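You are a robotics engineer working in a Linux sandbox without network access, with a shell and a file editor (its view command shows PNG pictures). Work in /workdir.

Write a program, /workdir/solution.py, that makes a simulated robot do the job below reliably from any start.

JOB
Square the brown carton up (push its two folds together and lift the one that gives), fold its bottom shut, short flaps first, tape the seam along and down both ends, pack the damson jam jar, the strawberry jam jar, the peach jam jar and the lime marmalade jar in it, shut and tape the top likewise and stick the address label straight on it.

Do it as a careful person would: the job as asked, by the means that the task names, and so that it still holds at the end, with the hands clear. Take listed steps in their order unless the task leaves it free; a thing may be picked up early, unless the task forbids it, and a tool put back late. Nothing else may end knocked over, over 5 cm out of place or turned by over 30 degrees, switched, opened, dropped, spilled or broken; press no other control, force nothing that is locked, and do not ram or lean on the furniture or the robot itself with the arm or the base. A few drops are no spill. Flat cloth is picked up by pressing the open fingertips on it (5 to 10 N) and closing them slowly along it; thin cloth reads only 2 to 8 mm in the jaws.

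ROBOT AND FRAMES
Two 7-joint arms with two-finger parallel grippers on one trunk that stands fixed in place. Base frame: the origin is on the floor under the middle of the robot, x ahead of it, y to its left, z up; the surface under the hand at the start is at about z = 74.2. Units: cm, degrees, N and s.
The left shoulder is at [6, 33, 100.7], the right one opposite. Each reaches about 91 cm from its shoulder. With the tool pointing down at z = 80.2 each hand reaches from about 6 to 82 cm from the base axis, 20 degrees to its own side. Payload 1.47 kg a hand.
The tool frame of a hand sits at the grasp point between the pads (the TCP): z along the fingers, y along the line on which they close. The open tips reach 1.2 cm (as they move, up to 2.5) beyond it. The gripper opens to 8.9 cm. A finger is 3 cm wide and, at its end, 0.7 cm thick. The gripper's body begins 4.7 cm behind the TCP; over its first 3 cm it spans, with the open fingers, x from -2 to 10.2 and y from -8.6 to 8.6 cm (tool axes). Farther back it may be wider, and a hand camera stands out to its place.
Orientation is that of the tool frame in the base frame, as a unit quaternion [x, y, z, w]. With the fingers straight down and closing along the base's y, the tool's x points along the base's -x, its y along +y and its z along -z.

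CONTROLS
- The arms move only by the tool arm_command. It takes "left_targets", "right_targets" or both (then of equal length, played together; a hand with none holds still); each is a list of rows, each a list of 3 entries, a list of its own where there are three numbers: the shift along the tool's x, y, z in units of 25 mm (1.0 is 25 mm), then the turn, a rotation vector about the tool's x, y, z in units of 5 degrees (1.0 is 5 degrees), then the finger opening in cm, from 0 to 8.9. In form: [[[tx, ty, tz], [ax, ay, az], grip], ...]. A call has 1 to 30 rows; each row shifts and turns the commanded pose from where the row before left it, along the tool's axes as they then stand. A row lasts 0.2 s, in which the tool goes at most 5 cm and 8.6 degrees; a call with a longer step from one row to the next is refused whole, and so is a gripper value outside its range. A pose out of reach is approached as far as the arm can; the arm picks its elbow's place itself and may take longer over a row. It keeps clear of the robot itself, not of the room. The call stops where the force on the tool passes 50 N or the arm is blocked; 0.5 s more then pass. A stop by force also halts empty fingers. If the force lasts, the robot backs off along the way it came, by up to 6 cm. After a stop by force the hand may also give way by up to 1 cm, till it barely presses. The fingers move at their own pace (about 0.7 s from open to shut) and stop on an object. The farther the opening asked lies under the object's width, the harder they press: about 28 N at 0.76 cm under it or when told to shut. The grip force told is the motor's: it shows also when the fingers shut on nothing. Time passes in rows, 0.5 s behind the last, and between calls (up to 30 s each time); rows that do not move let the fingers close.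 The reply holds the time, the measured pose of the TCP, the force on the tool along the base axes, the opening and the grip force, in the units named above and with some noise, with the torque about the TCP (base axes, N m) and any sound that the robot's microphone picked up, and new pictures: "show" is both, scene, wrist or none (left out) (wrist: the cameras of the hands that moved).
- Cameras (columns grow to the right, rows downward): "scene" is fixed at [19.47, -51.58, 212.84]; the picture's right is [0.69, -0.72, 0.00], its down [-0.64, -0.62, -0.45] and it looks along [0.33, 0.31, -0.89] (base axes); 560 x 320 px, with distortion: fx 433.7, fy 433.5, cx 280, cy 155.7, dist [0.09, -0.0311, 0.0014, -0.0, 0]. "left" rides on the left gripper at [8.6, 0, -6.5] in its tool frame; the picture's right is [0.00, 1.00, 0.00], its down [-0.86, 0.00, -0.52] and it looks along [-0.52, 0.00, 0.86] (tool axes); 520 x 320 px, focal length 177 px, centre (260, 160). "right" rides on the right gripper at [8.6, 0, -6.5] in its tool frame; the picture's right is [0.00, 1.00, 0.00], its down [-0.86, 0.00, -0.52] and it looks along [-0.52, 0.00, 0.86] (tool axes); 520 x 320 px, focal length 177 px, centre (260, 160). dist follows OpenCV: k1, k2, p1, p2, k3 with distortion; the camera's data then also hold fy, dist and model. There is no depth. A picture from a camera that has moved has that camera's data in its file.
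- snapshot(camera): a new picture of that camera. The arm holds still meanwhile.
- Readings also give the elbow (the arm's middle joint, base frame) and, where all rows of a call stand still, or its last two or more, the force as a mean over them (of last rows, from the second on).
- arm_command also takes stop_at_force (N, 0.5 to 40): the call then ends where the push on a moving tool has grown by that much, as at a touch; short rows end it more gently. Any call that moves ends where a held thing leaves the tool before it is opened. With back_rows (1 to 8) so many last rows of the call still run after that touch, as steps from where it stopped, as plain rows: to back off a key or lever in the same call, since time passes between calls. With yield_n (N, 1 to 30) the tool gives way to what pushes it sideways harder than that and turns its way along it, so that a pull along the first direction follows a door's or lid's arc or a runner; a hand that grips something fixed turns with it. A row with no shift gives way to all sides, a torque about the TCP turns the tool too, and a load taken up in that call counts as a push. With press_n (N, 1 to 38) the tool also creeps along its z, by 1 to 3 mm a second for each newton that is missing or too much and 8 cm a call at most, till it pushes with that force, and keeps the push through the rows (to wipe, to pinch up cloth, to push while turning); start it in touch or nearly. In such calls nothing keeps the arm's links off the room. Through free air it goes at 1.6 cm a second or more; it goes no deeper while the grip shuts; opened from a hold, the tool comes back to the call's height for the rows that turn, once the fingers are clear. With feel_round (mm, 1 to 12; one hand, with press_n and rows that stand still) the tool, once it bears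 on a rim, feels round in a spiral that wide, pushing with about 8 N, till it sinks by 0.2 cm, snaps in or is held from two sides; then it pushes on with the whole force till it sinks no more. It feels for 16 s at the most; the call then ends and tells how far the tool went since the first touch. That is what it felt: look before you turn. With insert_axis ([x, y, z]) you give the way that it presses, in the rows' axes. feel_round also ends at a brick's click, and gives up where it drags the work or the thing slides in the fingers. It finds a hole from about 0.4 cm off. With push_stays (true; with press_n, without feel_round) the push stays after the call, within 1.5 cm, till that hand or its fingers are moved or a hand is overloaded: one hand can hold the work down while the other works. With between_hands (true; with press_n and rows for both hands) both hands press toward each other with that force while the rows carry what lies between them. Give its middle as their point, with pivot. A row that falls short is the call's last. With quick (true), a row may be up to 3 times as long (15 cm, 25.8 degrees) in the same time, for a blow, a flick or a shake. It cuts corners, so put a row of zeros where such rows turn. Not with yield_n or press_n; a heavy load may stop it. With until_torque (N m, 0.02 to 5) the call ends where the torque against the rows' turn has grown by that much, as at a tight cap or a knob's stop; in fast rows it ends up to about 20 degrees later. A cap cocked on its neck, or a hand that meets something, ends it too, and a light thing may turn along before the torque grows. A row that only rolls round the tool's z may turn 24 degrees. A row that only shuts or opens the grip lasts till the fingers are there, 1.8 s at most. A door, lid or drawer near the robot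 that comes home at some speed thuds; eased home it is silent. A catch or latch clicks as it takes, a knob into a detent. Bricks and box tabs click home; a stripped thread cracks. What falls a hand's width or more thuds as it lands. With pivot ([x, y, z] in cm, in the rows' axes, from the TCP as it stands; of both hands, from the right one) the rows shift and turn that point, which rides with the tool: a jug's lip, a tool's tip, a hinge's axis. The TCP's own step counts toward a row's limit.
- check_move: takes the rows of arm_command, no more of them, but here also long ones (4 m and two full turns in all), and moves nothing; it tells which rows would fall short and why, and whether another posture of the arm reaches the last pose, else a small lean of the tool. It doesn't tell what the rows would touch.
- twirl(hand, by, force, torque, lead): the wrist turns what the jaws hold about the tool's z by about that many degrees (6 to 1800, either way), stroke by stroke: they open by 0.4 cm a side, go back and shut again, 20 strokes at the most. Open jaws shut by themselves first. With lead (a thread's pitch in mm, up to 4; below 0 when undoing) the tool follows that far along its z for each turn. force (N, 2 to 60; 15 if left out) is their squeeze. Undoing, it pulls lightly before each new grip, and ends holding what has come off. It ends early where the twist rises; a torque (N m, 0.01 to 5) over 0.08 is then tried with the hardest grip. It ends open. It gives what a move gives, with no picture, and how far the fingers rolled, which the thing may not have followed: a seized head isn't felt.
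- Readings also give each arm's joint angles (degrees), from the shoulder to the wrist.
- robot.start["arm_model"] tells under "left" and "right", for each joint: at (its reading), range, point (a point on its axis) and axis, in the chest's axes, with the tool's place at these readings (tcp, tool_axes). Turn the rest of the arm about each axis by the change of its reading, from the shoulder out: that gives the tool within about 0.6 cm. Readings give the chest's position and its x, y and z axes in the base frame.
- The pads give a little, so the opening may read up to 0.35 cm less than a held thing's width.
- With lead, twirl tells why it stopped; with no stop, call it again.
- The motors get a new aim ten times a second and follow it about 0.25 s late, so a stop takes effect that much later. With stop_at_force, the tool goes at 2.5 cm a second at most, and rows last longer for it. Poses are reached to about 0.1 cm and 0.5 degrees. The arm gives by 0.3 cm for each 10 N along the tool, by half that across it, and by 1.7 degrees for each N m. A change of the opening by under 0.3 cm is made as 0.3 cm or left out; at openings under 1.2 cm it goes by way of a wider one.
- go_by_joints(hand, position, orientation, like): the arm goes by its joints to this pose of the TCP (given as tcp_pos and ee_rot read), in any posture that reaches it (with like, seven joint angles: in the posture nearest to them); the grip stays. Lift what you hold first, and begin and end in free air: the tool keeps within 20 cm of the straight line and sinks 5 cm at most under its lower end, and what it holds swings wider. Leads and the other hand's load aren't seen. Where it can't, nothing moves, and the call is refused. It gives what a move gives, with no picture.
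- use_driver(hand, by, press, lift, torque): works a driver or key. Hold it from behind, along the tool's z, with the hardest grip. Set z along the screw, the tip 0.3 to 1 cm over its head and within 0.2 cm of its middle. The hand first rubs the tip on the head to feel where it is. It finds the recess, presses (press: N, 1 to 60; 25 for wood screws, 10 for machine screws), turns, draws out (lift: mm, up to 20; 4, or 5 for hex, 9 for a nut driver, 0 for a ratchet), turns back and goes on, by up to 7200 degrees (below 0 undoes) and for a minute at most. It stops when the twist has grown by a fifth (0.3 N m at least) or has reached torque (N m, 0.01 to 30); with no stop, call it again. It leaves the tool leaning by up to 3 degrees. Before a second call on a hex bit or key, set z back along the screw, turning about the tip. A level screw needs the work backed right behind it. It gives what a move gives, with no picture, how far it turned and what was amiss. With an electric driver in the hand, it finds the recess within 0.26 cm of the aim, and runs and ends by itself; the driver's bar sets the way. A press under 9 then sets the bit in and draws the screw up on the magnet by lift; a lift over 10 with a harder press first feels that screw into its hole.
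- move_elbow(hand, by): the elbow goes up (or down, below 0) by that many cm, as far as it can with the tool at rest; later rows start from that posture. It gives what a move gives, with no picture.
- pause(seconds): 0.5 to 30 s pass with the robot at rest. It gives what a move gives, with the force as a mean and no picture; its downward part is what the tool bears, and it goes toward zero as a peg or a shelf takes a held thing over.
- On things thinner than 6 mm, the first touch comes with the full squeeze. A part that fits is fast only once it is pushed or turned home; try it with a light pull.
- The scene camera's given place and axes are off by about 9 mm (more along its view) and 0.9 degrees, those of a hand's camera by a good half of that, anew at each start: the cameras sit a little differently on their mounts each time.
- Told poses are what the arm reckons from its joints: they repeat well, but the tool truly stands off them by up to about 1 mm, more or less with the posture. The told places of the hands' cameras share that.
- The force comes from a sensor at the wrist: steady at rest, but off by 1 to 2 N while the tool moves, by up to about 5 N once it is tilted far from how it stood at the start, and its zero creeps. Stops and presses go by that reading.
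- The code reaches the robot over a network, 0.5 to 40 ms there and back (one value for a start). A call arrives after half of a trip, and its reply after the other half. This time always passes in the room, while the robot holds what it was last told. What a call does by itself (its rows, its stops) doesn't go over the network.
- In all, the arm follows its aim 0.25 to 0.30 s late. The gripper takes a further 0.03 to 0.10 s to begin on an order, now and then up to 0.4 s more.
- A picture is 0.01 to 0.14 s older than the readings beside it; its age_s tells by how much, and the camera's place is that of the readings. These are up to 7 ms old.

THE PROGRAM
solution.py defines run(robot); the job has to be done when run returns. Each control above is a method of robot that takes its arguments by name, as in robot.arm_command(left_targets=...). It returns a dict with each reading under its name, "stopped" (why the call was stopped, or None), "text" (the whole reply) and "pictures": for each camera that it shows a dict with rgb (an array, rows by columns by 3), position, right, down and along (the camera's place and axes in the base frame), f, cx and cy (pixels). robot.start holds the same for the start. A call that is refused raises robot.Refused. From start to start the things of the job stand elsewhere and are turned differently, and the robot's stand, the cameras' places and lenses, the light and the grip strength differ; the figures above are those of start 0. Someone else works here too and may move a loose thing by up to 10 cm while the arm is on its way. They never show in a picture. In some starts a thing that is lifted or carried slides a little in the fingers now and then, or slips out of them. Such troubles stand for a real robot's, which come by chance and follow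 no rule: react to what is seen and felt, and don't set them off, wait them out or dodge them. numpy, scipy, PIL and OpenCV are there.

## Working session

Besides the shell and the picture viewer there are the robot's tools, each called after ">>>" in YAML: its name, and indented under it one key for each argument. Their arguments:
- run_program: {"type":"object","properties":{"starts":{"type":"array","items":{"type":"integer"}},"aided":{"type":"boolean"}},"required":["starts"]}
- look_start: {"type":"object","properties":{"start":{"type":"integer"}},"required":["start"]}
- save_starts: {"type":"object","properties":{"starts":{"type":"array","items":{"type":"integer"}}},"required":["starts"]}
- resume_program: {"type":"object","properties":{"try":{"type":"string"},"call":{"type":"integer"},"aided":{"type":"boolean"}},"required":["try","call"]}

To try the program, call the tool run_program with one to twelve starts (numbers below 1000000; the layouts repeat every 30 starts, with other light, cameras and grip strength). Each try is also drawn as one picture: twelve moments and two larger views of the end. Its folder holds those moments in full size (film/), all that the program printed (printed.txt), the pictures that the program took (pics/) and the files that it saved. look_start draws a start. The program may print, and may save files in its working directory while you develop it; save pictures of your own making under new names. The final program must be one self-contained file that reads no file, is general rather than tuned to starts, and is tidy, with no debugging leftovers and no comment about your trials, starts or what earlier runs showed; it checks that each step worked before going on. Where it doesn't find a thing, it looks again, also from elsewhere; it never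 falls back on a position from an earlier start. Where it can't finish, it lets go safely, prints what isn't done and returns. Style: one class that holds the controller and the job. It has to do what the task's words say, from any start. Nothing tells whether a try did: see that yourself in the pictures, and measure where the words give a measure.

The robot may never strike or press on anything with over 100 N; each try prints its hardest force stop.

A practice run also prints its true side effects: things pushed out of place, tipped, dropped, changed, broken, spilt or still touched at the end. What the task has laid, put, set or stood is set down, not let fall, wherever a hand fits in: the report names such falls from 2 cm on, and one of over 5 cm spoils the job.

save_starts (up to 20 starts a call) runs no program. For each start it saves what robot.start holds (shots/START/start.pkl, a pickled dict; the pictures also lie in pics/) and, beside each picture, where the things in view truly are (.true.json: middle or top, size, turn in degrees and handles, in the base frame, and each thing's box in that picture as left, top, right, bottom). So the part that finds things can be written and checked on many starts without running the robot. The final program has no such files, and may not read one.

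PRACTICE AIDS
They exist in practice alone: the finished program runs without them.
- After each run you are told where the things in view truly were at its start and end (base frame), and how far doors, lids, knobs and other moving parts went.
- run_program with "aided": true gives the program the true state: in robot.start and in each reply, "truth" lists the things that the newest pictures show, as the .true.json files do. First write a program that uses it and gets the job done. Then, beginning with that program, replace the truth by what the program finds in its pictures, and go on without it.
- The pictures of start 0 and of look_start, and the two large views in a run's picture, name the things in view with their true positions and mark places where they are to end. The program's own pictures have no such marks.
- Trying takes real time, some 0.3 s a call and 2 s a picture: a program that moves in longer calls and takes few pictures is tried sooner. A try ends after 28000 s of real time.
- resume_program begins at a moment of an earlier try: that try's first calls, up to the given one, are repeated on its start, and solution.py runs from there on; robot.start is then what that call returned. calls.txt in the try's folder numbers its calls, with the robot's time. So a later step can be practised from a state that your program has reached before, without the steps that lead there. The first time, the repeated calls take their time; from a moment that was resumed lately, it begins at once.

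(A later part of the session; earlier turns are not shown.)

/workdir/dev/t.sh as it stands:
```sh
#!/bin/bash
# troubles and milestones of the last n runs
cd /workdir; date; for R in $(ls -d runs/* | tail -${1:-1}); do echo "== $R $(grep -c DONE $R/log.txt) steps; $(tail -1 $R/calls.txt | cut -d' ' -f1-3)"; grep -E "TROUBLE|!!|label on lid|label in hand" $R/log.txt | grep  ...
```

>>> run_program:
  starts: [61,80,66,72,73,79,75,88]
  aided: true

```text
start 61: the program ran to its end; ended at 929 s after 514 calls; force stops 0; side effects: none; picture: runs/065_start61/film.png
truly, at the start (base frame, cm): brown carton middle [55.0, -16.0, 74.4], turned -90.0 degrees; damson jam jar middle [42.0, 15.0, 77.1], turned 100.0 degrees; brown carton inside top [51.0, -16.0, 81.5], turned -90.0 degrees; strawberry jam jar middle [50.8, 21.0, 77.1], turned 45.0 degrees; peach jam jar middle [43.5, 6.2, 77.1], turned -52.0 degrees; lime marmalade jar middle [57.2, 4.9, 77.1], turned -112.0 degrees; address label middle [66.0, 8.0, 81.5], turned -90.0 degrees; brown carton left bottom flap middle [47.3, -13.0, 75.0], turned to 0.0 degrees (shut 90.0, open 0.0); brown carton front bottom flap middle [46.9, -16.0, 74.4], turned to 0.0 degrees (shut 90.0, open 0.0); brown carton left wall middle [55.0, -13.0, 75.0], turned to 2.0 degrees (shut 90.0, open 0.0); brown carton back bottom flap middle [46.9, -30.0, 75.3], turned to 0.0 degrees (shut 90.0, open 0.0); brown carton left top flap middle [62.7, -13.0, 75.0], turned to 0.0 degrees (shut 90.0, open 0.0); brown carton back wall middle [55.0, -30.0, 75.3], turned to 178.0 degrees (shut 90.0, open 0.0); brown carton front top flap middle [63.1, -16.0, 74.4], turned to 0.0 degrees (shut 90.0, open 0.0); label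 feeder middle [68.6, 8.0, 77.7], turned -90.0 degrees; brown carton back top flap middle [63.1, -30.0, 75.3], turned to 0.0 degrees (shut 90.0, open 0.0)
truly, at the end (base frame, cm): brown carton middle [65.4, -15.1, 78.9], turned -40.0 degrees; address label middle [61.1, -20.7, 83.7], turned -130.0 degrees; brown carton back top flap middle [58.7, -23.6, 83.5], turned to 90.1 degrees (shut 90.0, open 0.0); brown carton left top flap middle [55.9, -16.4, 83.1], turned to 89.7 degrees (shut 90.0, open 0.0); brown carton back wall middle [56.4, -26.3, 78.9], turned to 91.1 degrees (shut 90.0, open 0.0); brown carton right top flap middle [65.9, -25.0, 83.1], turned to 89.8 degrees (shut 90.0, open 0.0); brown carton front top flap middle [63.1, -17.9, 83.5], turned to 90.1 degrees (shut 90.0, open 0.0); brown carton left wall middle [53.1, -14.2, 78.9], turned to 88.9 degrees (shut 90.0, open 0.0); red tape gun middle [58.6, -53.4, 76.9], turned 5.0 degrees
truly, parts that move: brown carton left bottom flap turns from 90 (shut) to 0 (open) degrees: 0 at the start, 0 to 102.4 on the way, 89.7 at the end; brown carton front bottom flap turns from 90 (shut) to 0 (open) degrees: 0 at the start, -0.2 to 90.3 on the way, 90 at the end; brown carton left wall turns from 90 (shut) to 0 (open) degrees: 2 at the start, 2 to 135 on the way, 88.9 at the end; brown carton back bottom flap turns from 90 (shut) to 0 (open) degrees: 0 at the start, 0 to 90.3 on the way, 90 at the end; brown carton left top flap turns from 90 (shut) to 0 (open) degrees: 0 at the start, -2.7 to 90 on the way, 89.7 at the end; brown carton back wall turns from 90 (shut) to 0 (open) degrees: 178 at the start, 45 to 178 on the way, 91.1 at the end; brown carton front top flap turns from 90 (shut) to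 0 (open) degrees: 0 at the start, -62.6 to 90.3 on the way, 90.1 at the end; brown carton back top flap turns from 90 (shut) to 0 (open) degrees: 0 at the start, -61.3 to 90.3 on the way, 90.1 at the end

start 80: the program ran to its end; ended at 1013 s after 587 calls; force stops 0; side effects: none; picture: runs/065_start80/film.png
truly, at the start (base frame, cm): brown carton middle [67.3, -26.8, 74.4], turned -88.0 degrees; damson jam jar middle [59.3, 4.7, 77.1], turned 158.0 degrees; brown carton inside top [63.3, -27.0, 81.5], turned -88.0 degrees; strawberry jam jar middle [58.8, -4.7, 77.1], turned -127.0 degrees; peach jam jar middle [66.9, 11.2, 77.1], turned -7.0 degrees; lime marmalade jar middle [69.8, -2.0, 77.1], turned 8.0 degrees; address label middle [80.7, -0.5, 81.5], turned -89.0 degrees; brown carton left bottom flap middle [59.4, -24.1, 75.0], turned to 0.0 degrees (shut 90.0, open 0.0); brown carton front bottom flap middle [59.1, -27.1, 74.4], turned to 0.0 degrees (shut 90.0, open 0.0); brown carton back bottom flap middle [59.6, -41.1, 75.3], turned to 0.0 degrees (shut 90.0, open 0.0); brown carton left wall middle [67.1, -23.8, 75.0], turned to 2.0 degrees (shut 90.0, open 0.0)
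truly, at the end (base frame, cm): brown carton middle [69.3, -21.3, 78.9], turned -49.0 degrees; address label middle [63.9, -25.9, 83.7], turned -138.0 degrees; brown carton back top flap middle [61.4, -28.6, 83.5], turned to 90.1 degrees (shut 90.0, open 0.0); brown carton left top flap middle [59.7, -21.0, 83.1], turned to 89.8 degrees (shut 90.0, open 0.0); brown carton back wall middle [58.7, -30.9, 78.9], turned to 91.5 degrees (shut 90.0, open 0.0); brown carton right top flap middle [68.3, -31.1, 83.1], turned to 89.8 degrees (shut 90.0, open 0.0); brown carton front top flap middle [66.6, -23.6, 83.5], turned to 90.1 degrees (shut 90.0, open 0.0); brown carton left wall middle [57.3, -18.4, 78.9], turned to 88.5 degrees (shut 90.0, open 0.0)
truly, parts that move: brown carton left bottom flap turns from 90 (shut) to 0 (open) degrees: 0 at the start, 0 to 105.5 on the way, 89.7 at the end; brown carton front bottom flap turns from 90 (shut) to 0 (open) degrees: 0 at the start, -0.1 to 90.3 on the way, 90 at the end; brown carton back bottom flap turns from 90 (shut) to 0 (open) degrees: 0 at the start, -0.5 to 90.3 on the way, 90 at the end; brown carton left wall turns from 90 (shut) to 0 (open) degrees: 2 at the start, 2 to 135 on the way, 88.5 at the end; brown carton back wall turns from 90 (shut) to 0 (open) degrees: 178 at the start, 45 to 178 on the way, 91.5 at the end; brown carton left top flap turns from 90 (shut) to 0 (open) degrees: 0 at the start, -2.9 to 90 on the way, 89.8 at the end; brown carton front top flap turns from 90 (shut) to 0 (open) degrees: 0 at the start, -62.7 to 90.3 on the way, 90.1 at the end; brown carton back top flap turns from 90 (shut) to 0 (open) degrees: 0 at the start, -60.9 to 90.3 on the way, 90.1 at the end

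start 66: the program ran to its end; ended at 994 s after 560 calls; force stops 0; side effects: none; picture: runs/065_start66/film.png
truly, at the start (base frame, cm): brown carton middle [60.0, -6.0, 74.4], turned -90.0 degrees; damson jam jar middle [49.4, 29.7, 77.1], turned -132.0 degrees; brown carton inside top [56.0, -6.0, 81.5], turned -90.0 degrees; strawberry jam jar middle [58.9, 31.1, 77.1], turned -117.0 degrees; peach jam jar middle [49.3, 10.7, 77.2], turned 39.0 degrees; lime marmalade jar middle [59.0, 13.5, 77.1], turned -90.0 degrees; address label middle [71.0, 18.0, 81.5], turned -90.0 degrees; brown carton back bottom flap middle [51.9, -20.0, 75.3], turned to 0.0 degrees (shut 90.0, open 0.0); brown carton front bottom flap middle [51.9, -6.0, 74.4], turned to 0.0 degrees (shut 90.0, open 0.0); brown carton left bottom flap middle [52.3, -3.0, 75.0], turned to 0.0 degrees (shut 90.0, open 0.0); brown carton back wall middle [60.0, -20.0, 75.3], turned to 178.0 degrees (shut 90.0, open 0.0); brown carton left wall middle [60.0, -3.0, 75.0], turned to 2.0 degrees (shut 90.0, open 0.0); brown carton back top flap middle [68.1, -20.0, 75.3], turned to 0.0 degrees (shut 90.0, open 0.0); brown carton front top flap middle [68.1, -6.0, 74.4], turned to 0.0 degrees (shut 90.0, open 0.0); brown carton left top flap middle [67.7, -3.0, 75.0], turned to 0.0 degrees (shut 90.0, open 0.0); label feeder middle [73.6, 18.0, 77.7], turned -90.0 degrees
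truly, at the end (base frame, cm): brown carton middle [51.2, -1.9, 78.9], turned -30.0 degrees; brown carton inside top [47.7, -8.2, 75.0], turned -30.0 degrees; address label middle [47.4, -8.3, 83.7], turned -119.0 degrees; brown carton back top flap middle [46.1, -11.4, 83.5], turned to 90.0 degrees (shut 90.0, open 0.0); brown carton right top flap middle [53.5, -11.5, 83.1], turned to 89.7 degrees (shut 90.0, open 0.0); brown carton back wall middle [44.3, -14.5, 78.9], turned to 90.9 degrees (shut 90.0, open 0.0); red tape gun middle [63.5, -43.3, 76.9], turned 5.0 degrees; brown carton right wall middle [56.6, -13.3, 78.9], turned to 89.1 degrees (shut 90.0, open 0.0); brown carton front top flap middle [49.5, -5.0, 83.5], turned to 90.1 degrees (shut 90.0, open 0.0); brown carton left top flap middle [42.0, -4.9, 83.1], turned to 89.7 degrees (shut 90.0, open 0.0)
truly, parts that move: brown carton back bottom flap turns from 90 (shut) to 0 (open) degrees: 0 at the start, 0 to 90.3 on the way, 90 at the end; brown carton front bottom flap turns from 90 (shut) to 0 (open) degrees: 0 at the start, -0.2 to 90.3 on the way, 90 at the end; brown carton left bottom flap turns from 90 (shut) to 0 (open) degrees: 0 at the start, 0 to 105 on the way, 89.7 at the end; brown carton back wall turns from 90 (shut) to 0 (open) degrees: 178 at the start, 45.2 to 178 on the way, 90.9 at the end; brown carton left wall turns from 90 (shut) to 0 (open) degrees: 2 at the start, 2 to 134.8 on the way, 89.1 at the end; brown carton back top flap turns from 90 (shut) to 0 (open) degrees: 0 at the start, -61.5 to 90.3 on the way, 90 at the end; brown carton front top flap turns from 90 (shut) to 0 (open) degrees: 0 at the start, -62.2 to 90.3 on the way, 90.1 at the end; brown carton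 left top flap turns from 90 (shut) to 0 (open) degrees: 0 at the start, -3.7 to 90 on the way, 89.7 at the end
Stopped because the right hand missed the lid. Not done: sticking the label on.

start 72: the program ran to its end; ended at 330 s after 199 calls; force stops 0; side effects: jp gun is still touched; picture: runs/065_start72/film.png
truly, at the start (base frame, cm): brown carton middle [60.9, -15.5, 74.4], turned -66.0 degrees; damson jam jar middle [54.4, 24.7, 77.1], turned -80.0 degrees; brown carton inside top [57.3, -17.1, 81.5], turned -66.0 degrees; strawberry jam jar middle [55.7, 6.3, 77.1], turned 39.0 degrees; peach jam jar middle [66.1, 25.8, 77.1], turned 80.0 degrees; lime marmalade jar middle [58.2, 15.3, 77.1], turned -108.0 degrees; address label middle [74.0, 12.6, 81.5], turned -83.0 degrees; brown carton left bottom flap middle [52.6, -15.9, 75.0], turned to 0.0 degrees (shut 90.0, open 0.0); brown carton front bottom flap middle [53.5, -18.8, 74.4], turned to 0.0 degrees (shut 90.0, open 0.0); brown carton left wall middle [59.7, -12.7, 75.0], turned to 2.0 degrees (shut 90.0, open 0.0); brown carton back bottom flap middle [59.2, -31.5, 75.3], turned to 0.0 degrees (shut 90.0, open 0.0); brown carton left top flap middle [66.7, -9.5, 75.0], turned to 0.0 degrees (shut 90.0, open 0.0); brown carton back wall middle [66.6, -28.2, 75.3], turned to 178.0 degrees (shut 90.0, open 0.0); brown carton front top flap middle [68.3, -12.1, 74.4], turned to 0.0 degrees (shut 90.0, open 0.0); brown carton back top flap middle [74.0, -24.9, 75.3], turned to 0.0 degrees (shut 90.0, open 0.0); label feeder middle [76.6, 12.9, 77.7], turned -83.0 degrees
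truly, at the end (base frame, cm): brown carton middle [56.1, -25.7, 85.8], turned -36.0 degrees; damson jam jar middle [54.4, 24.7, 77.1], turned -80.0 degrees; strawberry jam jar middle [55.7, 6.3, 77.1], turned 39.0 degrees; peach jam jar middle [66.1, 25.8, 77.1], turned 80.0 degrees; lime marmalade jar middle [58.2, 15.3, 77.1], turned -108.0 degrees; address label middle [74.0, 12.6, 81.5], turned -83.0 degrees; red tape gun middle [60.7, -15.1, 125.1], turned -26.0 degrees; brown carton left bottom flap middle [55.0, -16.0, 90.0], turned to 89.8 degrees (shut 90.0, open 0.0); brown carton back bottom flap middle [62.5, -17.0, 90.4], turned to 90.2 degrees (shut 90.0, open 0.0); brown carton front bottom flap middle [58.2, -22.8, 90.4], turned to 90.2 degrees (shut 90.0, open 0.0); brown carton left wall middle [52.1, -13.9, 85.8], turned to 89.5 degrees (shut 90.0, open 0.0); brown carton back wall middle [64.7, -14.2, 85.8], turned to 90.5 degrees (shut 90.0, open 0.0)
truly, parts that move: brown carton left bottom flap turns from 90 (shut) to 0 (open) degrees: 0 at the start, 0 to 104.7 on the way, 89.8 at the end; brown carton front bottom flap turns from 90 (shut) to 0 (open) degrees: 0 at the start, -0.4 to 90.3 on the way, 90.2 at the end; brown carton left wall turns from 90 (shut) to 0 (open) degrees: 2 at the start, 2 to 135 on the way, 89.5 at the end; brown carton back bottom flap turns from 90 (shut) to 0 (open) degrees: 0 at the start, -0.1 to 90.3 on the way, 90.2 at the end; brown carton left top flap turns from 90 (shut) to 0 (open) degrees: 0 at the start, 0 to 0 on the way, -0 at the end; brown carton back wall turns from 90 (shut) to 0 (open) degrees: 178 at the start, 45 to 178 on the way, 90.5 at the end; brown carton front top flap turns from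 90 (shut) to 0 (open) degrees: 0 at the start, -0.3 to 0.6 on the way, -0.3 at the end; brown carton back top flap turns from 90 (shut) to 0 (open) degrees: 0 at the start, 0 to 1.9 on the way, 1.7 at the end
Stopped because the robot refused a move (it found no way there; nothing moved). Not done: shutting and taping its bottom, turning it over, opening it wide, packing the damson jam jar, packing the strawberry jam jar, packing the peach jam jar, packing the lime marmalade jar, shutting and taping its top, sticking the label on.

start 73: the program ran to its end; ended at 1037 s after 593 calls; force stops 0; side effects: jp strawberry broken; picture: runs/065_start73/film.png
truly, at the start (base frame, cm): damson jam jar middle [61.7, 13.0, 77.1], turned 1.0 degrees; brown carton inside top [65.8, -18.0, 81.5], turned -103.0 degrees; strawberry jam jar middle [60.1, 1.7, 77.1], turned -1.0 degrees; peach jam jar middle [82.0, 19.8, 77.1], turned -85.0 degrees; lime marmalade jar middle [69.1, 6.0, 77.1], turned -88.0 degrees; address label middle [79.7, 7.4, 81.5], turned -88.0 degrees; brown carton back bottom flap middle [58.7, -30.7, 75.3], turned to 0.0 degrees (shut 90.0, open 0.0); brown carton front bottom flap middle [61.7, -17.0, 74.4], turned to 0.0 degrees (shut 90.0, open 0.0); brown carton left bottom flap middle [62.8, -14.2, 75.0], turned to 0.0 degrees (shut 90.0, open 0.0); brown carton right bottom flap middle [58.4, -33.7, 74.6], turned to -0.0 degrees (shut 90.0, open 0.0); brown carton back wall middle [66.6, -32.5, 75.3], turned to 178.0 degrees (shut 90.0, open 0.0); brown carton left wall middle [70.3, -15.9, 75.0], turned to 2.0 degrees (shut 90.0, open 0.0)
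truly, at the end (base frame, cm): brown carton middle [24.0, -9.8, 4.8], turned -121.0 degrees; brown carton inside top [30.1, -13.4, 8.8], turned -121.0 degrees; address label middle [30.5, -14.4, 0.1], turned -30.0 degrees
truly, parts that move: brown carton back bottom flap turns from 90 (shut) to 0 (open) degrees: 0 at the start, 0 to 90.3 on the way, 90 at the end; brown carton front bottom flap turns from 90 (shut) to 0 (open) degrees: 0 at the start, 0 to 90.3 on the way, 90 at the end; brown carton left bottom flap turns from 90 (shut) to 0 (open) degrees: 0 at the start, 0 to 102 on the way, 89.7 at the end; brown carton right bottom flap turns from 90 (shut) to 0 (open) degrees: -0 at the start, -0 to 107.8 on the way, 89.7 at the end; brown carton back wall turns from 90 (shut) to 0 (open) degrees: 178 at the start, 45 to 178 on the way, 90.7 at the end; brown carton left wall turns from 90 (shut) to 0 (open) degrees: 2 at the start, 2 to 135 on the way, 89.3 at the end; brown carton left top flap turns from 90 (shut) to 0 (open) degrees: 0 at the start, -2.2 to 90 on the way, 89.7 at the end; brown carton front top flap turns from 90 (shut) to 0 (open) degrees: 0 at the start, -62.6 to 90.3 on the way, 90.1 at the end
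Stopped because the right hand missed the lid. Not done: sticking the label on.

start 79: the program ran to its end; ended at 1056 s after 599 calls; force stops 0; side effects: none; picture: runs/065_start79/film.png
truly, at the start (base frame, cm): brown carton middle [66.7, -11.9, 74.4], turned -89.0 degrees; damson jam jar middle [65.0, 21.2, 77.1], turned 55.0 degrees; brown carton inside top [62.8, -12.0, 81.5], turned -89.0 degrees; strawberry jam jar middle [65.4, 10.8, 77.1], turned 173.0 degrees; peach jam jar middle [74.9, 24.1, 77.1], turned 25.0 degrees; lime marmalade jar middle [74.5, 10.0, 77.1], turned 81.0 degrees; address label middle [86.0, 13.0, 81.5], turned -90.0 degrees; brown carton back bottom flap middle [58.8, -26.0, 75.3], turned to 0.0 degrees (shut 90.0, open 0.0); brown carton front bottom flap middle [58.6, -12.0, 74.4], turned to 0.0 degrees (shut 90.0, open 0.0); brown carton left bottom flap middle [58.9, -9.0, 75.0], turned to 0.0 degrees (shut 90.0, open 0.0); brown carton back wall middle [66.9, -25.9, 75.3], turned to 178.0 degrees (shut 90.0, open 0.0); brown carton left wall middle [66.7, -8.9, 75.0], turned to 2.0 degrees (shut 90.0, open 0.0)
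truly, at the end (base frame, cm): brown carton middle [70.3, -11.4, 78.9], turned -51.0 degrees; address label middle [64.4, -15.8, 83.7], turned -140.0 degrees; brown carton back top flap middle [61.9, -18.1, 83.5], turned to 90.0 degrees (shut 90.0, open 0.0); brown carton back wall middle [59.1, -20.4, 78.9], turned to 89.8 degrees (shut 90.0, open 0.0); brown carton right top flap middle [68.9, -21.0, 83.1], turned to 89.7 degrees (shut 90.0, open 0.0); brown carton left top flap middle [60.5, -10.8, 83.1], turned to 89.7 degrees (shut 90.0, open 0.0); brown carton front top flap middle [67.5, -13.6, 83.5], turned to 90.0 degrees (shut 90.0, open 0.0)
truly, parts that move: brown carton back bottom flap turns from 90 (shut) to 0 (open) degrees: 0 at the start, -1 to 90.3 on the way, 90 at the end; brown carton front bottom flap turns from 90 (shut) to 0 (open) degrees: 0 at the start, -0.3 to 90.3 on the way, 90 at the end; brown carton left bottom flap turns from 90 (shut) to 0 (open) degrees: 0 at the start, 0 to 99.7 on the way, 89.7 at the end; brown carton back wall turns from 90 (shut) to 0 (open) degrees: 178 at the start, 45 to 178 on the way, 89.8 at the end; brown carton left wall turns from 90 (shut) to 0 (open) degrees: 2 at the start, 2 to 135 on the way, 90.2 at the end; brown carton back top flap turns from 90 (shut) to 0 (open) degrees: 0 at the start, -60.4 to 90.3 on the way, 90 at the end; brown carton left top flap turns from 90 (shut) to 0 (open) degrees: 0 at the start, -3.7 to 90 on the way, 89.7 at the end; brown carton front top flap turns from 90 (shut) to 0 (open) degrees: 0 at the start, -62.8 to 90.3 on the way, 90 at the end

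start 75: the program ran to its end; ended at 947 s after 531 calls; force stops 0; side effects: none; picture: runs/065_start75/film.png
truly, at the start (base frame, cm): brown carton middle [63.9, -28.6, 74.4], turned -107.0 degrees; damson jam jar middle [63.6, 12.1, 77.1], turned 109.0 degrees; brown carton inside top [60.1, -27.4, 81.5], turned -107.0 degrees; strawberry jam jar middle [51.0, 5.3, 77.1], turned -60.0 degrees; peach jam jar middle [51.8, -3.2, 77.1], turned 100.0 degrees; lime marmalade jar middle [60.0, 0.5, 77.1], turned 9.0 degrees; address label middle [73.8, -1.8, 81.5], turned -82.0 degrees; brown carton left bottom flap middle [57.4, -23.4, 75.0], turned to 0.0 degrees (shut 90.0, open 0.0); brown carton front bottom flap middle [56.2, -26.2, 74.4], turned to 0.0 degrees (shut 90.0, open 0.0); brown carton back bottom flap middle [52.0, -39.5, 75.3], turned to 0.0 degrees (shut 90.0, open 0.0); label feeder middle [76.4, -1.4, 77.7], turned -82.0 degrees; brown carton left wall middle [64.8, -25.7, 75.0], turned to 2.0 degrees (shut 90.0, open 0.0); brown carton back wall middle [59.7, -42.0, 75.3], turned to 178.0 degrees (shut 90.0, open 0.0)
truly, at the end (base frame, cm): brown carton middle [59.9, -14.0, 78.9], turned -60.0 degrees; address label middle [53.6, -17.4, 83.7], turned -150.0 degrees; brown carton back top flap middle [50.7, -19.6, 83.5], turned to 90.0 degrees (shut 90.0, open 0.0); brown carton right top flap middle [57.0, -23.4, 83.1], turned to 89.7 degrees (shut 90.0, open 0.0); brown carton back wall middle [47.6, -21.3, 78.9], turned to 91.1 degrees (shut 90.0, open 0.0); brown carton front top flap middle [56.8, -15.7, 83.5], turned to 90.0 degrees (shut 90.0, open 0.0); brown carton right wall middle [58.8,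 -26.5, 78.9], turned to 88.9 degrees (shut 90.0, open 0.0); brown carton left top flap middle [50.5, -11.9, 83.1], turned to 89.7 degrees (shut 90.0, open 0.0); brown carton left wall middle [48.6, -8.8, 78.9], turned to 88.9 degrees (shut 90.0, open 0.0)
truly, parts that move: brown carton left bottom flap turns from 90 (shut) to 0 (open) degrees: 0 at the start, 0 to 101.4 on the way, 89.7 at the end; brown carton front bottom flap turns from 90 (shut) to 0 (open) degrees: 0 at the start, 0 to 90.3 on the way, 90 at the end; brown carton back bottom flap turns from 90 (shut) to 0 (open) degrees: 0 at the start, -0.2 to 90.3 on the way, 90 at the end; brown carton left wall turns from 90 (shut) to 0 (open) degrees: 2 at the start, 2 to 135 on the way, 88.9 at the end; brown carton back wall turns from 90 (shut) to 0 (open) degrees: 178 at the start, 45 to 178 on the way, 91.1 at the end; brown carton left top flap turns from 90 (shut) to 0 (open) degrees: 0 at the start, -2.3 to 90 on the way, 89.7 at the end; brown carton front top flap turns from 90 (shut) to 0 (open) degrees: 0 at the start, -62.4 to 90.3 on the way, 90 at the end; brown carton back top flap turns from 90 (shut) to 0 (open) degrees: 0 at the start, -61.3 to 90.3 on the way, 90 at the end

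start 88: the program ran to its end; ended at 271 s after 145 calls; force stops 0; side effects: none; picture: runs/065_start88/film.png
truly, at the start (base frame, cm): brown carton middle [66.8, -31.1, 74.4], turned -98.0 degrees; damson jam jar middle [59.6, -5.8, 77.1], turned 28.0 degrees; brown carton inside top [62.8, -30.6, 81.5], turned -98.0 degrees; strawberry jam jar middle [58.4, 11.2, 77.1], turned -7.0 degrees; peach jam jar middle [68.8, 10.1, 77.1], turned -137.0 degrees; lime marmalade jar middle [67.8, -8.7, 77.1], turned -176.0 degrees; address label middle [79.4, -0.8, 81.5], turned -87.0 degrees; brown carton front bottom flap middle [58.7, -30.0, 74.4], turned to 0.0 degrees (shut 90.0, open 0.0); brown carton left bottom flap middle [59.5, -27.1, 75.0], turned to 0.0 degrees (shut 90.0, open 0.0); brown carton back bottom flap middle [56.8, -43.9, 75.3], turned to 0.0 degrees (shut 90.0, open 0.0); brown carton left wall middle [67.2, -28.1, 75.0], turned to 2.0 degrees (shut 90.0, open 0.0); brown carton back wall middle [64.8, -45.0, 75.3], turned to 178.0 degrees (shut 90.0, open 0.0); brown carton left top flap middle [74.9, -29.2, 75.0], turned to 0.0 degrees (shut 90.0, open 0.0); brown carton front top flap middle [74.8, -32.3, 74.4], turned to 0.0 degrees (shut 90.0, open 0.0); brown carton back top flap middle [72.9, -46.1, 75.3], turned to 0.0 degrees (shut 90.0, open 0.0)
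truly, at the end (base frame, cm): brown carton middle [61.4, -30.5, 85.8], turned -17.0 degrees; damson jam jar middle [59.6, -5.8, 77.1], turned 28.0 degrees; brown carton inside top [63.5, -23.6, 89.8], turned -17.0 degrees; strawberry jam jar middle [58.4, 11.2, 77.1], turned -7.0 degrees; peach jam jar middle [68.8, 10.1, 77.1], turned -137.0 degrees; lime marmalade jar middle [67.8, -8.7, 77.1], turned -176.0 degrees; address label middle [79.4, -0.8, 81.5], turned -87.0 degrees; brown carton front bottom flap middle [61.4, -30.4, 93.9], turned to 1.2 degrees (shut 90.0, open 0.0); brown carton left bottom flap middle [57.0, -21.7, 91.7], turned to 61.4 degrees (shut 90.0, open 0.0); brown carton left wall middle [54.1, -20.7, 85.8], turned to 87.5 degrees (shut 90.0, open 0.0); brown carton back bottom flap middle [66.2, -16.9, 94.0], turned to -1.4 degrees (shut 90.0, open 0.0); brown carton right bottom flap middle [70.5, -25.7, 91.7], turned to 61.8 degrees (shut 90.0, open 0.0); brown carton back wall middle [66.2, -16.9, 85.8], turned to 92.5 degrees (shut 90.0, open 0.0); brown carton left top flap middle [54.1, -20.7, 78.1], turned to 1.3 degrees (shut 90.0, open 0.0); brown carton front top flap middle [61.5, -30.1, 77.7], turned to 7.1 degrees (shut 90.0, open 0.0)
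truly, parts that move: brown carton front bottom flap turns from 90 (shut) to 0 (open) degrees: 0 at the start, -0.1 to 1.4 on the way, 1.2 at the end; brown carton left bottom flap turns from 90 (shut) to 0 (open) degrees: 0 at the start, 0 to 108 on the way, 61.4 at the end; brown carton back bottom flap turns from 90 (shut) to 0 (open) degrees: 0 at the start, -4 to 12.3 on the way, -1.4 at the end; brown carton left wall turns from 90 (shut) to 0 (open) degrees: 2 at the start, 2 to 135 on the way, 87.5 at the end; brown carton back wall turns from 90 (shut) to 0 (open) degrees: 178 at the start, 45 to 178 on the way, 92.5 at the end; brown carton left top flap turns from 90 (shut) to 0 (open) degrees: 0 at the start, 0 to 1.3 on the way, 1.3 at the end; brown carton front top flap turns from 90 (shut) to 0 (open) degrees: 0 at the start, 0 to 19 on the way, 7.1 at the end; brown carton back top flap turns from 90 (shut) to 0 (open) degrees: 0 at the start, -1.3 to 6.2 on the way, 6.2 at the end
Stopped because the carton is not to be seen as it should stand. Not done: shutting and taping its bottom, turning it over, opening it wide, packing the damson jam jar, packing the strawberry jam jar, packing the peach jam jar, packing the lime marmalade jar, shutting and taping its top, sticking the label on.
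```

```bash
cd /workdir && dev/t.sh 8 230
```

```text
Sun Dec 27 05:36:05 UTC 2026
== runs/065_start61 12 steps; 512 929.2 s
  !! 413 go_by_joints the robot refused a move (it found no way there; nothing moved)
  !! 414 go_by_joints the robot refused a move (it found no way there; nothing moved)
442 label in hand [ 0.57  0.3  -0.22] 0
507 label on lid [0.06 0.06] -0.46
== runs/065_start66 11 steps; 559 994.5 s
256 TROUBLE the fingers missed the damson jam jar
  !! 451 go_by_joints the robot refused a move (it found no way there; nothing moved)
478 label in hand [ 0.54  0.01 -0.33] 0
529 TROUBLE the right hand missed the lid
541 TROUBLE the right hand missed the lid
553 TROUBLE the right hand missed the lid
Stopped because the right hand missed the lid. Not done: sticking the label on.
== runs/065_start72 3 steps; 190 330.4 s
  !! 177 go_by_joints the robot refused a move (it found no way there; nothing moved)
  !! 178 go_by_joints the robot refused a move (it found no way there; nothing moved)
  !! 180 go_by_joints the robot refused a move (it found no way there; nothing moved)
180 TROUBLE the robot refused a move (it found no way there; nothing moved)
  !! 185 go_by_joints the robot refused a move (it found no way there; nothing moved)
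  !! 186 go_by_joints the robot refused a move (it found no way there; nothing moved)
  !! 187 go_by_joints the robot refused a move (it found no way there; nothing moved)
187 TROUBLE the robot refused a move (it found no way there; nothing moved)
  !! 192 go_by_joints the robot refused a move (it found no way there; nothing moved)
  !! 193 go_by_joints the robot refused a move (it found no way there; nothing moved)
  !! 194 go_by_joints the robot refused a move (it found no way there; nothing moved)
194 TROUBLE the robot refused a move (it found no way there; nothing moved)
Stopped because the robot refused a move (it found no way there; nothing moved). Not done: shutting and taping its bottom, turning it over, opening it wide, packing the damson jam jar, packing the strawberry jam jar, packing the peach jam jar, packin
== runs/065_start73 11 steps; 586 1037.2 s
  !! 174 go_by_joints the robot refused a move (it found no way there; nothing moved)
  !! 176 go_by_joints the robot refused a move (it found no way there; nothing moved)
  !! 177 go_by_joints the robot refused a move (it found no way there; nothing moved)
177 TROUBLE the robot refused a move (it found no way there; nothing moved)
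  !! 182 go_by_joints the robot refused a move (it found no way there; nothing moved)
  !! 183 go_by_joints the robot refused a move (it found no way there; nothing moved)
  !! 462 go_by_joints the robot refused a move (it found no way there; nothing moved)
  !! 463 go_by_joints the robot refused a move (it found no way there; nothing moved)
491 label in hand [ 0.28  0.22 -0.02] 0
550 TROUBLE the right hand missed the lid
574 TROUBLE the right hand missed the lid
586 TROUBLE the right hand missed the lid
Stopped because the right hand missed the lid. Not done: sticking the label on.
== runs/065_start75 12 steps; 527 947.3 s
  !! 113 go_by_joints the robot refused a move (it found no way there; nothing moved)
  !! 176 go_by_joints the robot refused a move (it found no way there; nothing moved)
295 TROUBLE the peach jam jar is not where it was
  !! 434 go_by_joints the robot refused a move (it found no way there; nothing moved)
  !! 435 go_by_joints the robot refused a move (it found no way there; nothing moved)
463 label in hand [ 0.54  0.3  -0.88] 0
524 label on lid [-0.25 -0.04] -0.13
== runs/065_start79 12 steps; 593 1056.0 s
  !! 109 go_by_joints the robot refused a move (it found no way there; nothing moved)
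  !! 169 go_by_joints the robot refused a move (it found no way there; nothing moved)
295 TROUBLE the fingers missed the strawberry jam jar
  !! 435 go_by_joints the robot refused a move (it found no way there; nothing moved)
  !! 497 go_by_joints the robot refused a move (it found no way there; nothing moved)
  !! 498 go_by_joints the robot refused a move (it found no way there; nothing moved)
  !! 502 go_by_joints the robot refused a move (it found no way there; nothing moved)
528 label in hand [0.48 0.19 0.5 ] 0
592 label on lid [-0.24 -0.15] 0.36
== runs/065_start80 12 steps; 581 1012.8 s
  !! 107 go_by_joints the robot refused a move (it found no way there; nothing moved)
  !! 169 go_by_joints the robot refused a move (it found no way there; nothing moved)
  !! 280 stopped in row 4 (right hand): the held thing left the tool [] [[-8, -29, 1, 118, 1, 90, -6], [4, 22, 28, 111, -39, 35, 61]]
280 TROUBLE the strawberry jam jar slipped out of the fingers
296 TROUBLE the fingers missed the strawberry jam jar
  !! 422 go_by_joints the robot refused a move (it found no way there; nothing moved)
  !! 485 go_by_joints the robot refused a move (it found no way there; nothing moved)
  !! 486 go_by_joints the robot refused a move (it found no way there; nothing moved)
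  !! 490 go_by_joints the robot refused a move (it found no way there; nothing moved)
516 label in hand [ 0.6  0.3 -0.2] 0
580 label on lid [-0.14  0.09] 0.97
== runs/065_start88 3 steps; 145 270.6 s
110 TROUBLE the left hand missed the long flaps
124 TROUBLE the carton is not to be seen as it should stand
138 TROUBLE the carton is not to be seen as it should stand
Stopped because the carton is not to be seen as it should stand. Not done: shutting and taping its bottom, turning it over, opening it wide, packing the damson jam jar, packing the strawberry jam jar, packing the peach jam jar, packing the lime marma
```

View /workdir/runs/065_start61/film.png

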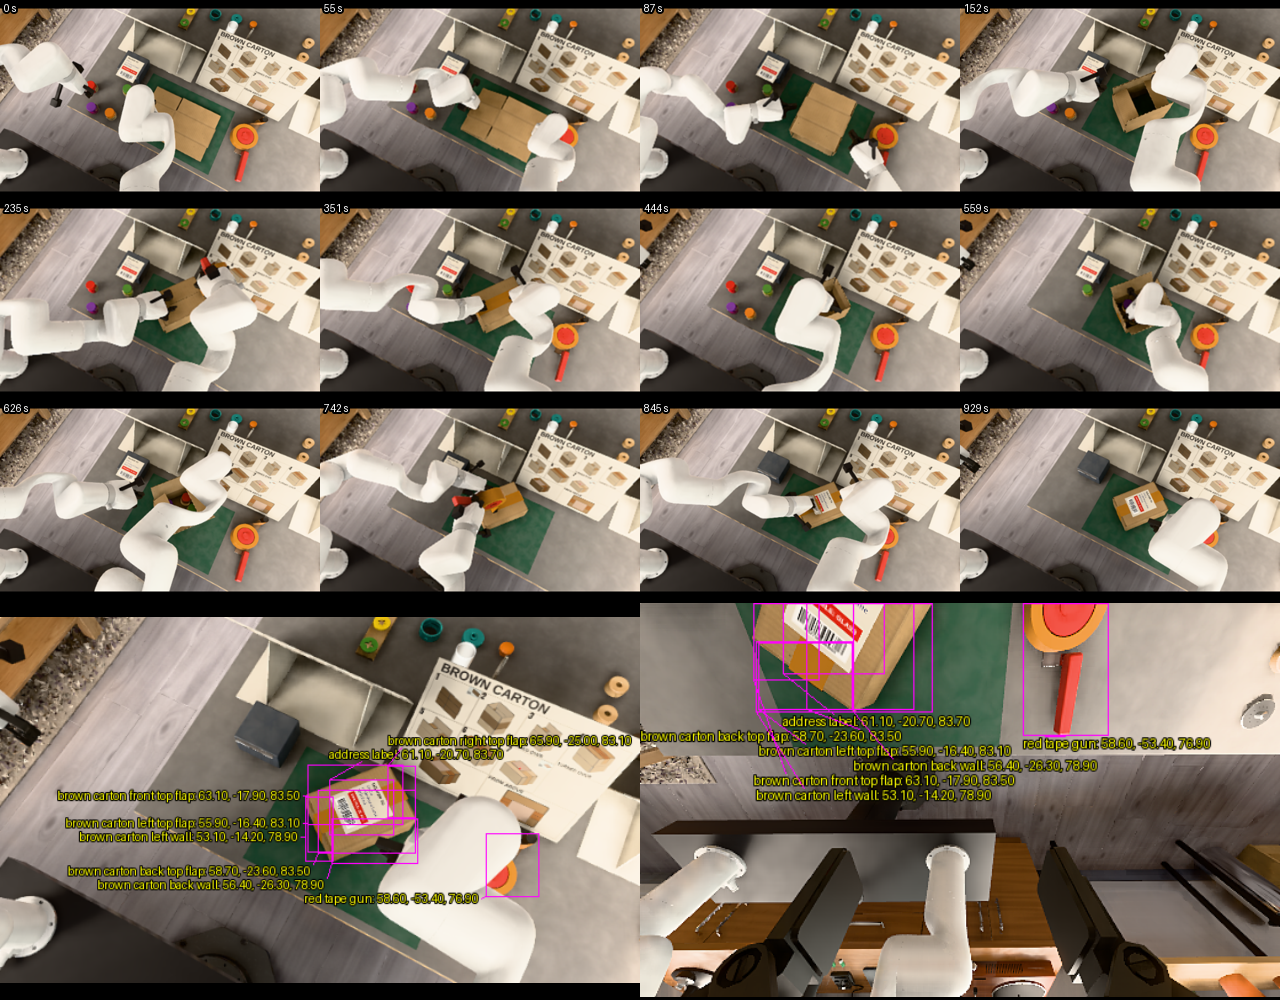

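```bash
cd /workdir && for s in 66 73; do echo == $s; awk '/label in hand/{f=1} f' runs/065_start$s/log.txt | grep -vE "carton fit|true" | sed -E 's/ L\[[^R]*R\[/ R[/' | cut -c1-200; done; sed -n '500,530p' runs/065_start66/calls.txt | cut -c1-200
```

```text
== 66
478 label in hand [ 0.54  0.01 -0.33] 0
481 laid R[9.0,-3.0,17.0] F[0.3,0.1,-0.2] w0.0 [3,10,2,105,18,52,-61]
      lt=89.9 bat=90.1 ft=90.2 lw=89.1 baw=90.9 rt=89.9 rw=89.1 | bc[-0.0,7.4,-0.3] lw[-10.1,0.2,-0.3] baw[0.1,-7.0,-0.3] rw[10.2,0.2,-0.3] None
489 rubbed R[1.0,-0.0,5.0] F[5.0,-0.1,7.6] w0.0 [9,12,7,124,23,28,-59]
492 let go R[1.0,-0.0,5.0] F[4.0,-0.4,8.0] w0.0 [9,12,7,124,23,28,-59]
      bat=90.1 ft=90.1 rt=89.8 lt=89.8 baw=90.9 rw=89.1 lw=89.1 | bc[-0.1,7.4,-0.3] baw[0.0,-7.0,-0.3] rw[10.2,0.2,-0.3] lw[-10.2,0.2,-0.3] None
504 rubbed R[-5.1,0.0,5.0] F[4.5,-0.4,7.1] w0.0 [12,6,10,133,23,24,-54]
513 rubbed R[5.2,0.0,4.9] F[-3.6,0.6,7.0] w0.0 [5,18,6,116,22,32,-62]
522 rubbed R[-5.0,3.2,4.9] F[5.0,0.6,7.4] w0.0 [14,11,10,127,20,24,-50]
529 TROUBLE the right hand missed the lid R[5.2,-3.0,3.4] F[0.7,0.1,-0.1] w0.0 [3,16,6,121,25,30,-67]
541 TROUBLE the right hand missed the lid R[0.6,-0.0,3.4] F[0.1,-0.0,0.1] w0.0 [7,14,9,124,23,27,-59]
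553 TROUBLE the right hand missed the lid R[0.4,-0.0,3.5] F[0.3,0.5,0.2] w0.0 [8,14,8,124,23,27,-59]
      bat=90.0 rt=89.7 baw=90.9 rw=89.1 ft=90.1 lt=89.7 | bc[-11.4,7.0,-0.3] baw[-10.4,-7.3,-0.3] rw[-0.7,0.4,-0.3] -30.0
== 73
491 label in hand [ 0.28  0.22 -0.02] 0
494 laid R[9.0,-3.0,17.0] F[-0.2,-1.1,-0.2] w0.0 [0,18,-3,94,20,55,-61]
      lt=89.9 ft=90.2 bat=90.1 lw=89.3 baw=90.7 rt=89.9 rw=89.3 | bc[0.0,7.2,-0.3] lw[-10.2,0.1,-0.3] baw[0.0,-7.2,-0.3] rw[10.2,-0.1,-0.3] None
504 rubbed R[1.1,0.0,5.1] F[4.4,-1.0,7.3] w0.0 [5,19,1,114,23,32,-59]
507 let go R[0.4,0.1,5.1] F[-2.0,-1.3,8.4] w0.0 [5,19,1,114,23,32,-59]
      bat=90.1 ft=90.2 rt=89.8 lt=89.8 baw=90.7 rw=89.3 lw=89.3 | bc[-1.0,7.4,-0.3] baw[-0.4,-7.0,-0.3] rw[9.6,0.5,-0.3] lw[-10.8,-0.1,-0.3] None
519 rubbed R[-5.1,-0.1,5.1] F[3.7,-0.6,6.2] w0.0 [8,13,3,123,23,28,-55]
532 rubbed R[5.0,0.1,5.1] F[-4.3,-0.7,8.3] w0.0 [0,25,1,105,23,37,-63]
543 rubbed R[-5.0,3.2,5.0] F[5.0,-0.1,7.1] w0.0 [9,17,3,118,21,28,-51]
550 TROUBLE the right hand missed the lid R[5.3,-3.0,3.5] F[-0.1,-0.8,-0.3] w0.0 [-1,23,2,111,25,34,-67]
567 rubbed R[-4.9,-0.1,4.5] F[4.5,-2.8,9.3] w0.0 [5,14,6,123,21,27,-54]
574 TROUBLE the right hand missed the lid R[0.1,-0.0,3.5] F[0.0,-0.8,-0.1] w0.0 [1,20,5,115,22,30,-58] crash, thud, thud thud, thud
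586 TROUBLE the right hand missed the lid R[0.3,0.0,3.5] F[0.0,-0.8,0.0] w0.0 [1,21,5,114,22,31,-59]
       | bc[-38.1,-17.4,-74.4] None
500 922.9 s arm_command
501 923.8 s arm_command
502 924.8 s arm_command
503 927.4 s arm_command
504 928.1 s arm_command
505 929.7 s arm_command
506 930.7 s arm_command
507 931.6 s arm_command
508 932.6 s arm_command
509 933.5 s arm_command
510 934.5 s arm_command
511 935.5 s arm_command
512 938.0 s arm_command
513 938.8 s arm_command
514 940.2 s arm_command
515 941.1 s arm_command
516 942.1 s arm_command
517 943.0 s arm_command
518 944.0 s arm_command
519 945.0 s arm_command
520 945.9 s arm_command
521 950.1 s arm_command
522 951.0 s arm_command
523 952.8 s arm_command
524 953.7 s arm_command
525 954.7 s arm_command
526 955.6 s arm_command
527 956.6 s arm_command
528 957.6 s arm_command
529 958.3 s arm_command
530 959.7 s arm_command
```

View /workdir/runs/065_start73/film.png

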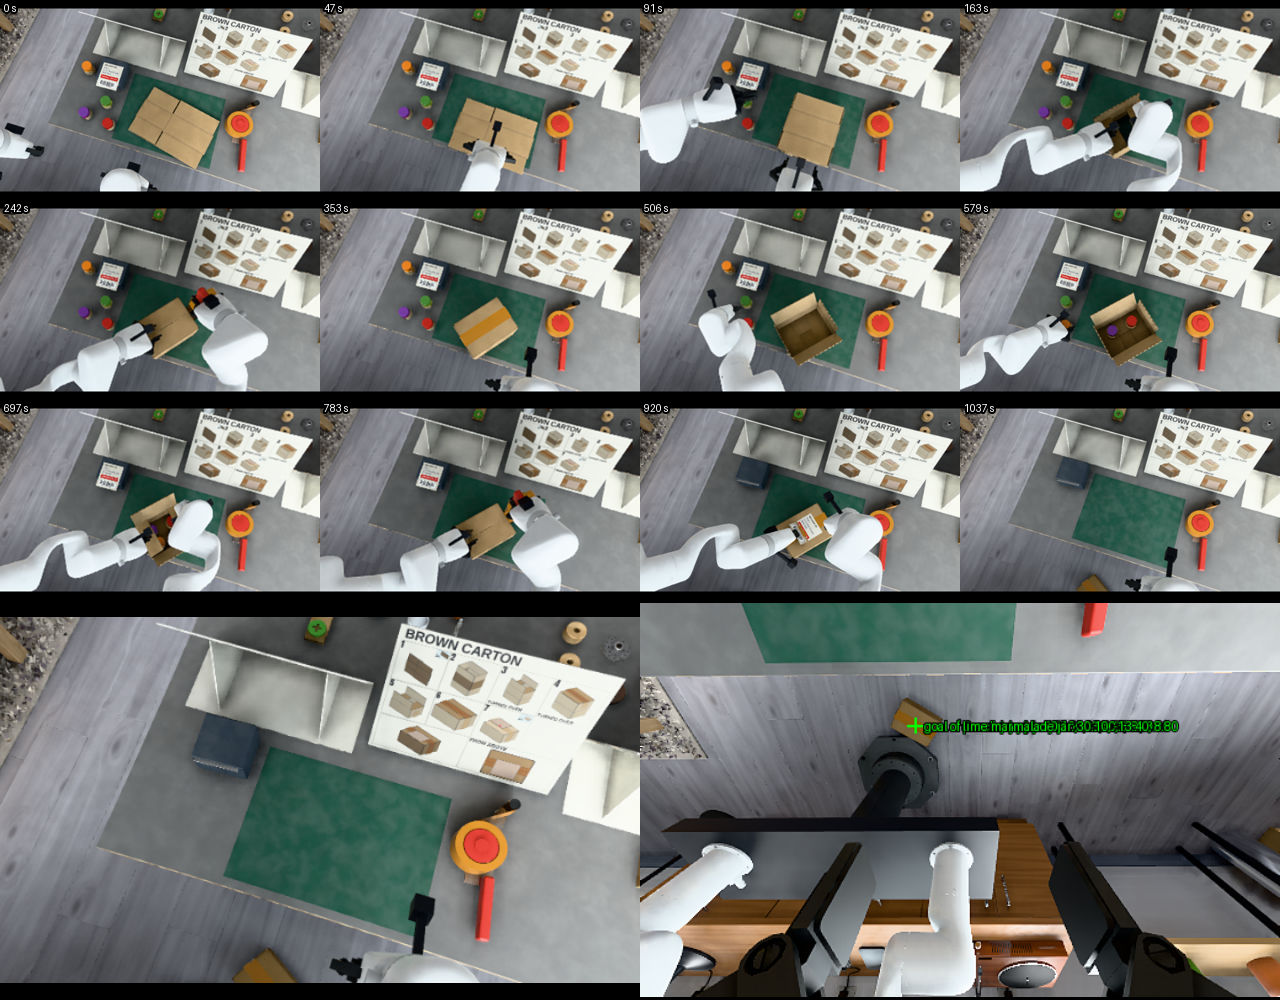

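```bash
cd /workdir && cat dev/j.py; python3 dev/j.py runs/065_start72 150 182 right | cut -c1-220
```

```text
# j.py run first last : right arm joints per call
import pickle,sys,numpy as np,glob
f=open(glob.glob('/workdir/runs/'+sys.argv[1]+'*')[0]+'/calls.pkl','rb'); h=sys.argv[4] if len(sys.argv)>4 else 'right'
while True:
    try: d=pickle.load(f)
    except EOFError: break
    if int(sys.argv[2])<=d['n']<=int(sys.argv[3]) and d['name']!='snapshot':
        a=d['after']; print(d['n'],d['name'][:6],len(d['kw'].get(h+'_targets',[])) or '',str([int(x) for x in a[h+'_joint angles']]).replace(' ',''),'e',np.round(a[h+'_elbow']).astype(int),'p',np.round(a[h+'_tcp_pos']).astype(int),'F',np.round(a[h+'_contact_force']).astype(int),(a['stopped'] or '')[:30])Traceback (most recent call last):
  File "/workdir/dev/j.py", line 3, in <module>
    f=open(glob.glob('/workdir/runs/'+sys.argv[1]+'*')[0]+'/calls.pkl','rb'); h=sys.argv[4] if len(sys.argv)>4 else 'right'
           ~~~~~~~~~~~~~~~~~~~~~~~~~~~~~~~~~~~~~~~~~~~^^^
IndexError: list index out of range
```

```bash
cd /workdir && grep -vE "fit [a-z]|label fit|gun fit|calibrated" runs/065_start88/log.txt | awk 'NR>20' | cut -c1-230 | head -60
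```

```text
      true [63.1,-29.9,85.8] -89.4 wall 89.4
78 DONE standing it bottom up L[-65.6,-24.9,23.7] F[-0.1,0.4,0.2] w0.0 [-8,-29,2,119,0,90,-6] R[0.2,-8.2,24.6] F[0.5,-0.4,0.2] w8.9 [-1,-14,5,114,0,59,3]
80 pinched L[-65.6,-24.9,23.7] F[0.0,0.4,0.0] w0.0 [-8,-29,2,119,0,90,-6] R[-0.1,-7.1,7.6] F[0.2,-0.1,0.7] w0.4 [-4,6,9,110,-1,62,94]
      true [64.8,-30.8,85.8] -50.2 wall 84.1
86 short ready L[-13.4,0.1,9.0] F[-0.2,-0.2,0.0] w0.0 [28,28,19,98,-17,15,7] R[13.4,1.1,9.0] F[-0.0,-0.6,-0.2] w0.0 [-10,38,2,65,8,68,38]
87 short over L[-5.8,0.1,4.5] F[1.3,0.3,3.1] w0.0 [33,46,16,76,-18,18,6] R[5.3,1.3,4.0] F[-3.4,-1.2,7.7] w0.0 [-8,26,5,92,7,52,42]
90 short released L[-14.4,6.0,17.2] F[-0.3,-0.4,-0.2] w0.0 [15,23,28,93,-7,26,-6] R[6.5,1.1,13.8] F[-0.0,-0.6,0.0] w0.0 [-8,25,4,77,6,69,44]
      rbo=62.0 babo=0.0 fbo=0.1 lbo=60.0 rw=90.3 baw=89.7 lw=90.3 rt=-0.0 bat=0.3 | bc[-1.4,-7.5,0.0] rw[8.8,-0.3,0.0] baw[-1.5,6.9,0.0] lw[-11.6,-0.4,0.0] -50.0
93 shorts held L[-13.1,7.1,13.1] F[-0.5,-0.6,-0.2] w4.0 [11,29,32,108,-5,-12,-13] R[-0.1,-2.4,4.3] F[-0.7,-0.5,1.7] w7.6 [7,22,-8,96,3,62,139]
95 pinched L[-7.0,7.1,9.5] F[-0.3,-1.1,-0.1] w0.4 [21,42,24,92,-4,-11,-14] R[-0.1,-2.4,4.2] F[-1.2,-0.3,1.2] w7.6 [7,22,-8,96,3,62,139]
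96 far flap L[-6.9,3.2,9.8] F[-5.5,1.7,20.6] w2.7 [89,62,-55,93,23,-20,-26] R[-0.1,-2.4,4.2] F[-0.1,-0.6,-0.4] w7.6 [7,21,-8,96,3,61,138]
98 near ready L[-6.9,3.6,9.8] F[-2.9,4.5,21.1] w2.7 [89,63,-56,93,24,-19,-26] R[-1.8,-10.9,9.2] F[-0.6,-7.9,1.8] w0.0 [3,-7,-13,129,25,43,113]
99 near flap L[-8.2,7.5,9.9] F[-15.2,32.8,20.6] w2.5 [90,66,-60,94,28,-18,-25] R[0.4,-4.4,8.2] F[15.4,-40.5,22.4] w0.0 [5,3,-11,120,27,38,117]
100 near held L[-7.6,5.6,10.4] F[-9.7,17.6,24.0] w2.4 [91,66,-60,94,28,-18,-25] R[5.8,-3.2,6.2] F[8.4,-20.9,11.2] w0.0 [2,14,-12,109,32,42,110]
104 over L[-5.0,-1.0,10.1] F[-0.4,-0.5,-0.1] w8.8 [47,43,1,78,12,10,-15] R[4.4,-1.8,5.2] F[0.2,-0.6,-0.4] w0.0 [2,15,-11,109,32,42,110]
105 hold L[-5.0,0.0,6.1] F[-0.3,-0.9,4.1] w3.5 [46,44,1,82,13,3,-16] R[4.4,-1.8,5.2] F[0.2,-0.4,-0.2] w0.0 [2,15,-11,109,32,42,110]
110 TROUBLE the left hand missed the long flaps L[-5.8,-0.1,3.5] F[-0.3,-1.4,2.5] w3.5 [45,45,3,85,13,0,-17] R[4.4,-11.9,17.2] F[0.0,-0.9,-0.4] w0.0 [-1,-2,-16,110,24,59,112]
124 TROUBLE the carton is not to be seen as it should stand L[-68.4,21.8,24.9] F[0.1,0.2,0.2] w8.9 [-7,-29,1,119,0,90,-6] R[0.5,-11.3,33.1] F[0.3,-1.0,0.2] w8.9 [-1,-6,-11,92,15,77,-11]
138 TROUBLE the carton is not to be seen as it should stand L[-68.4,21.8,24.8] F[0.2,0.2,0.1] w8.9 [-7,-29,1,119,0,90,-6] R[0.6,-11.4,33.0] F[0.5,-0.7,0.2] w8.9 [-2,-6,-10,92,15,77,-12]
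      fbo=1.2 lbo=61.4 lw=87.5 babo=-1.4 rbo=61.8 baw=92.5 lt=1.3 ft=7.1 | bc[-2.3,-2.7,0.0] lw[-14.5,-2.0,0.0] baw[-9.7,9.7,0.0] -17.0
```

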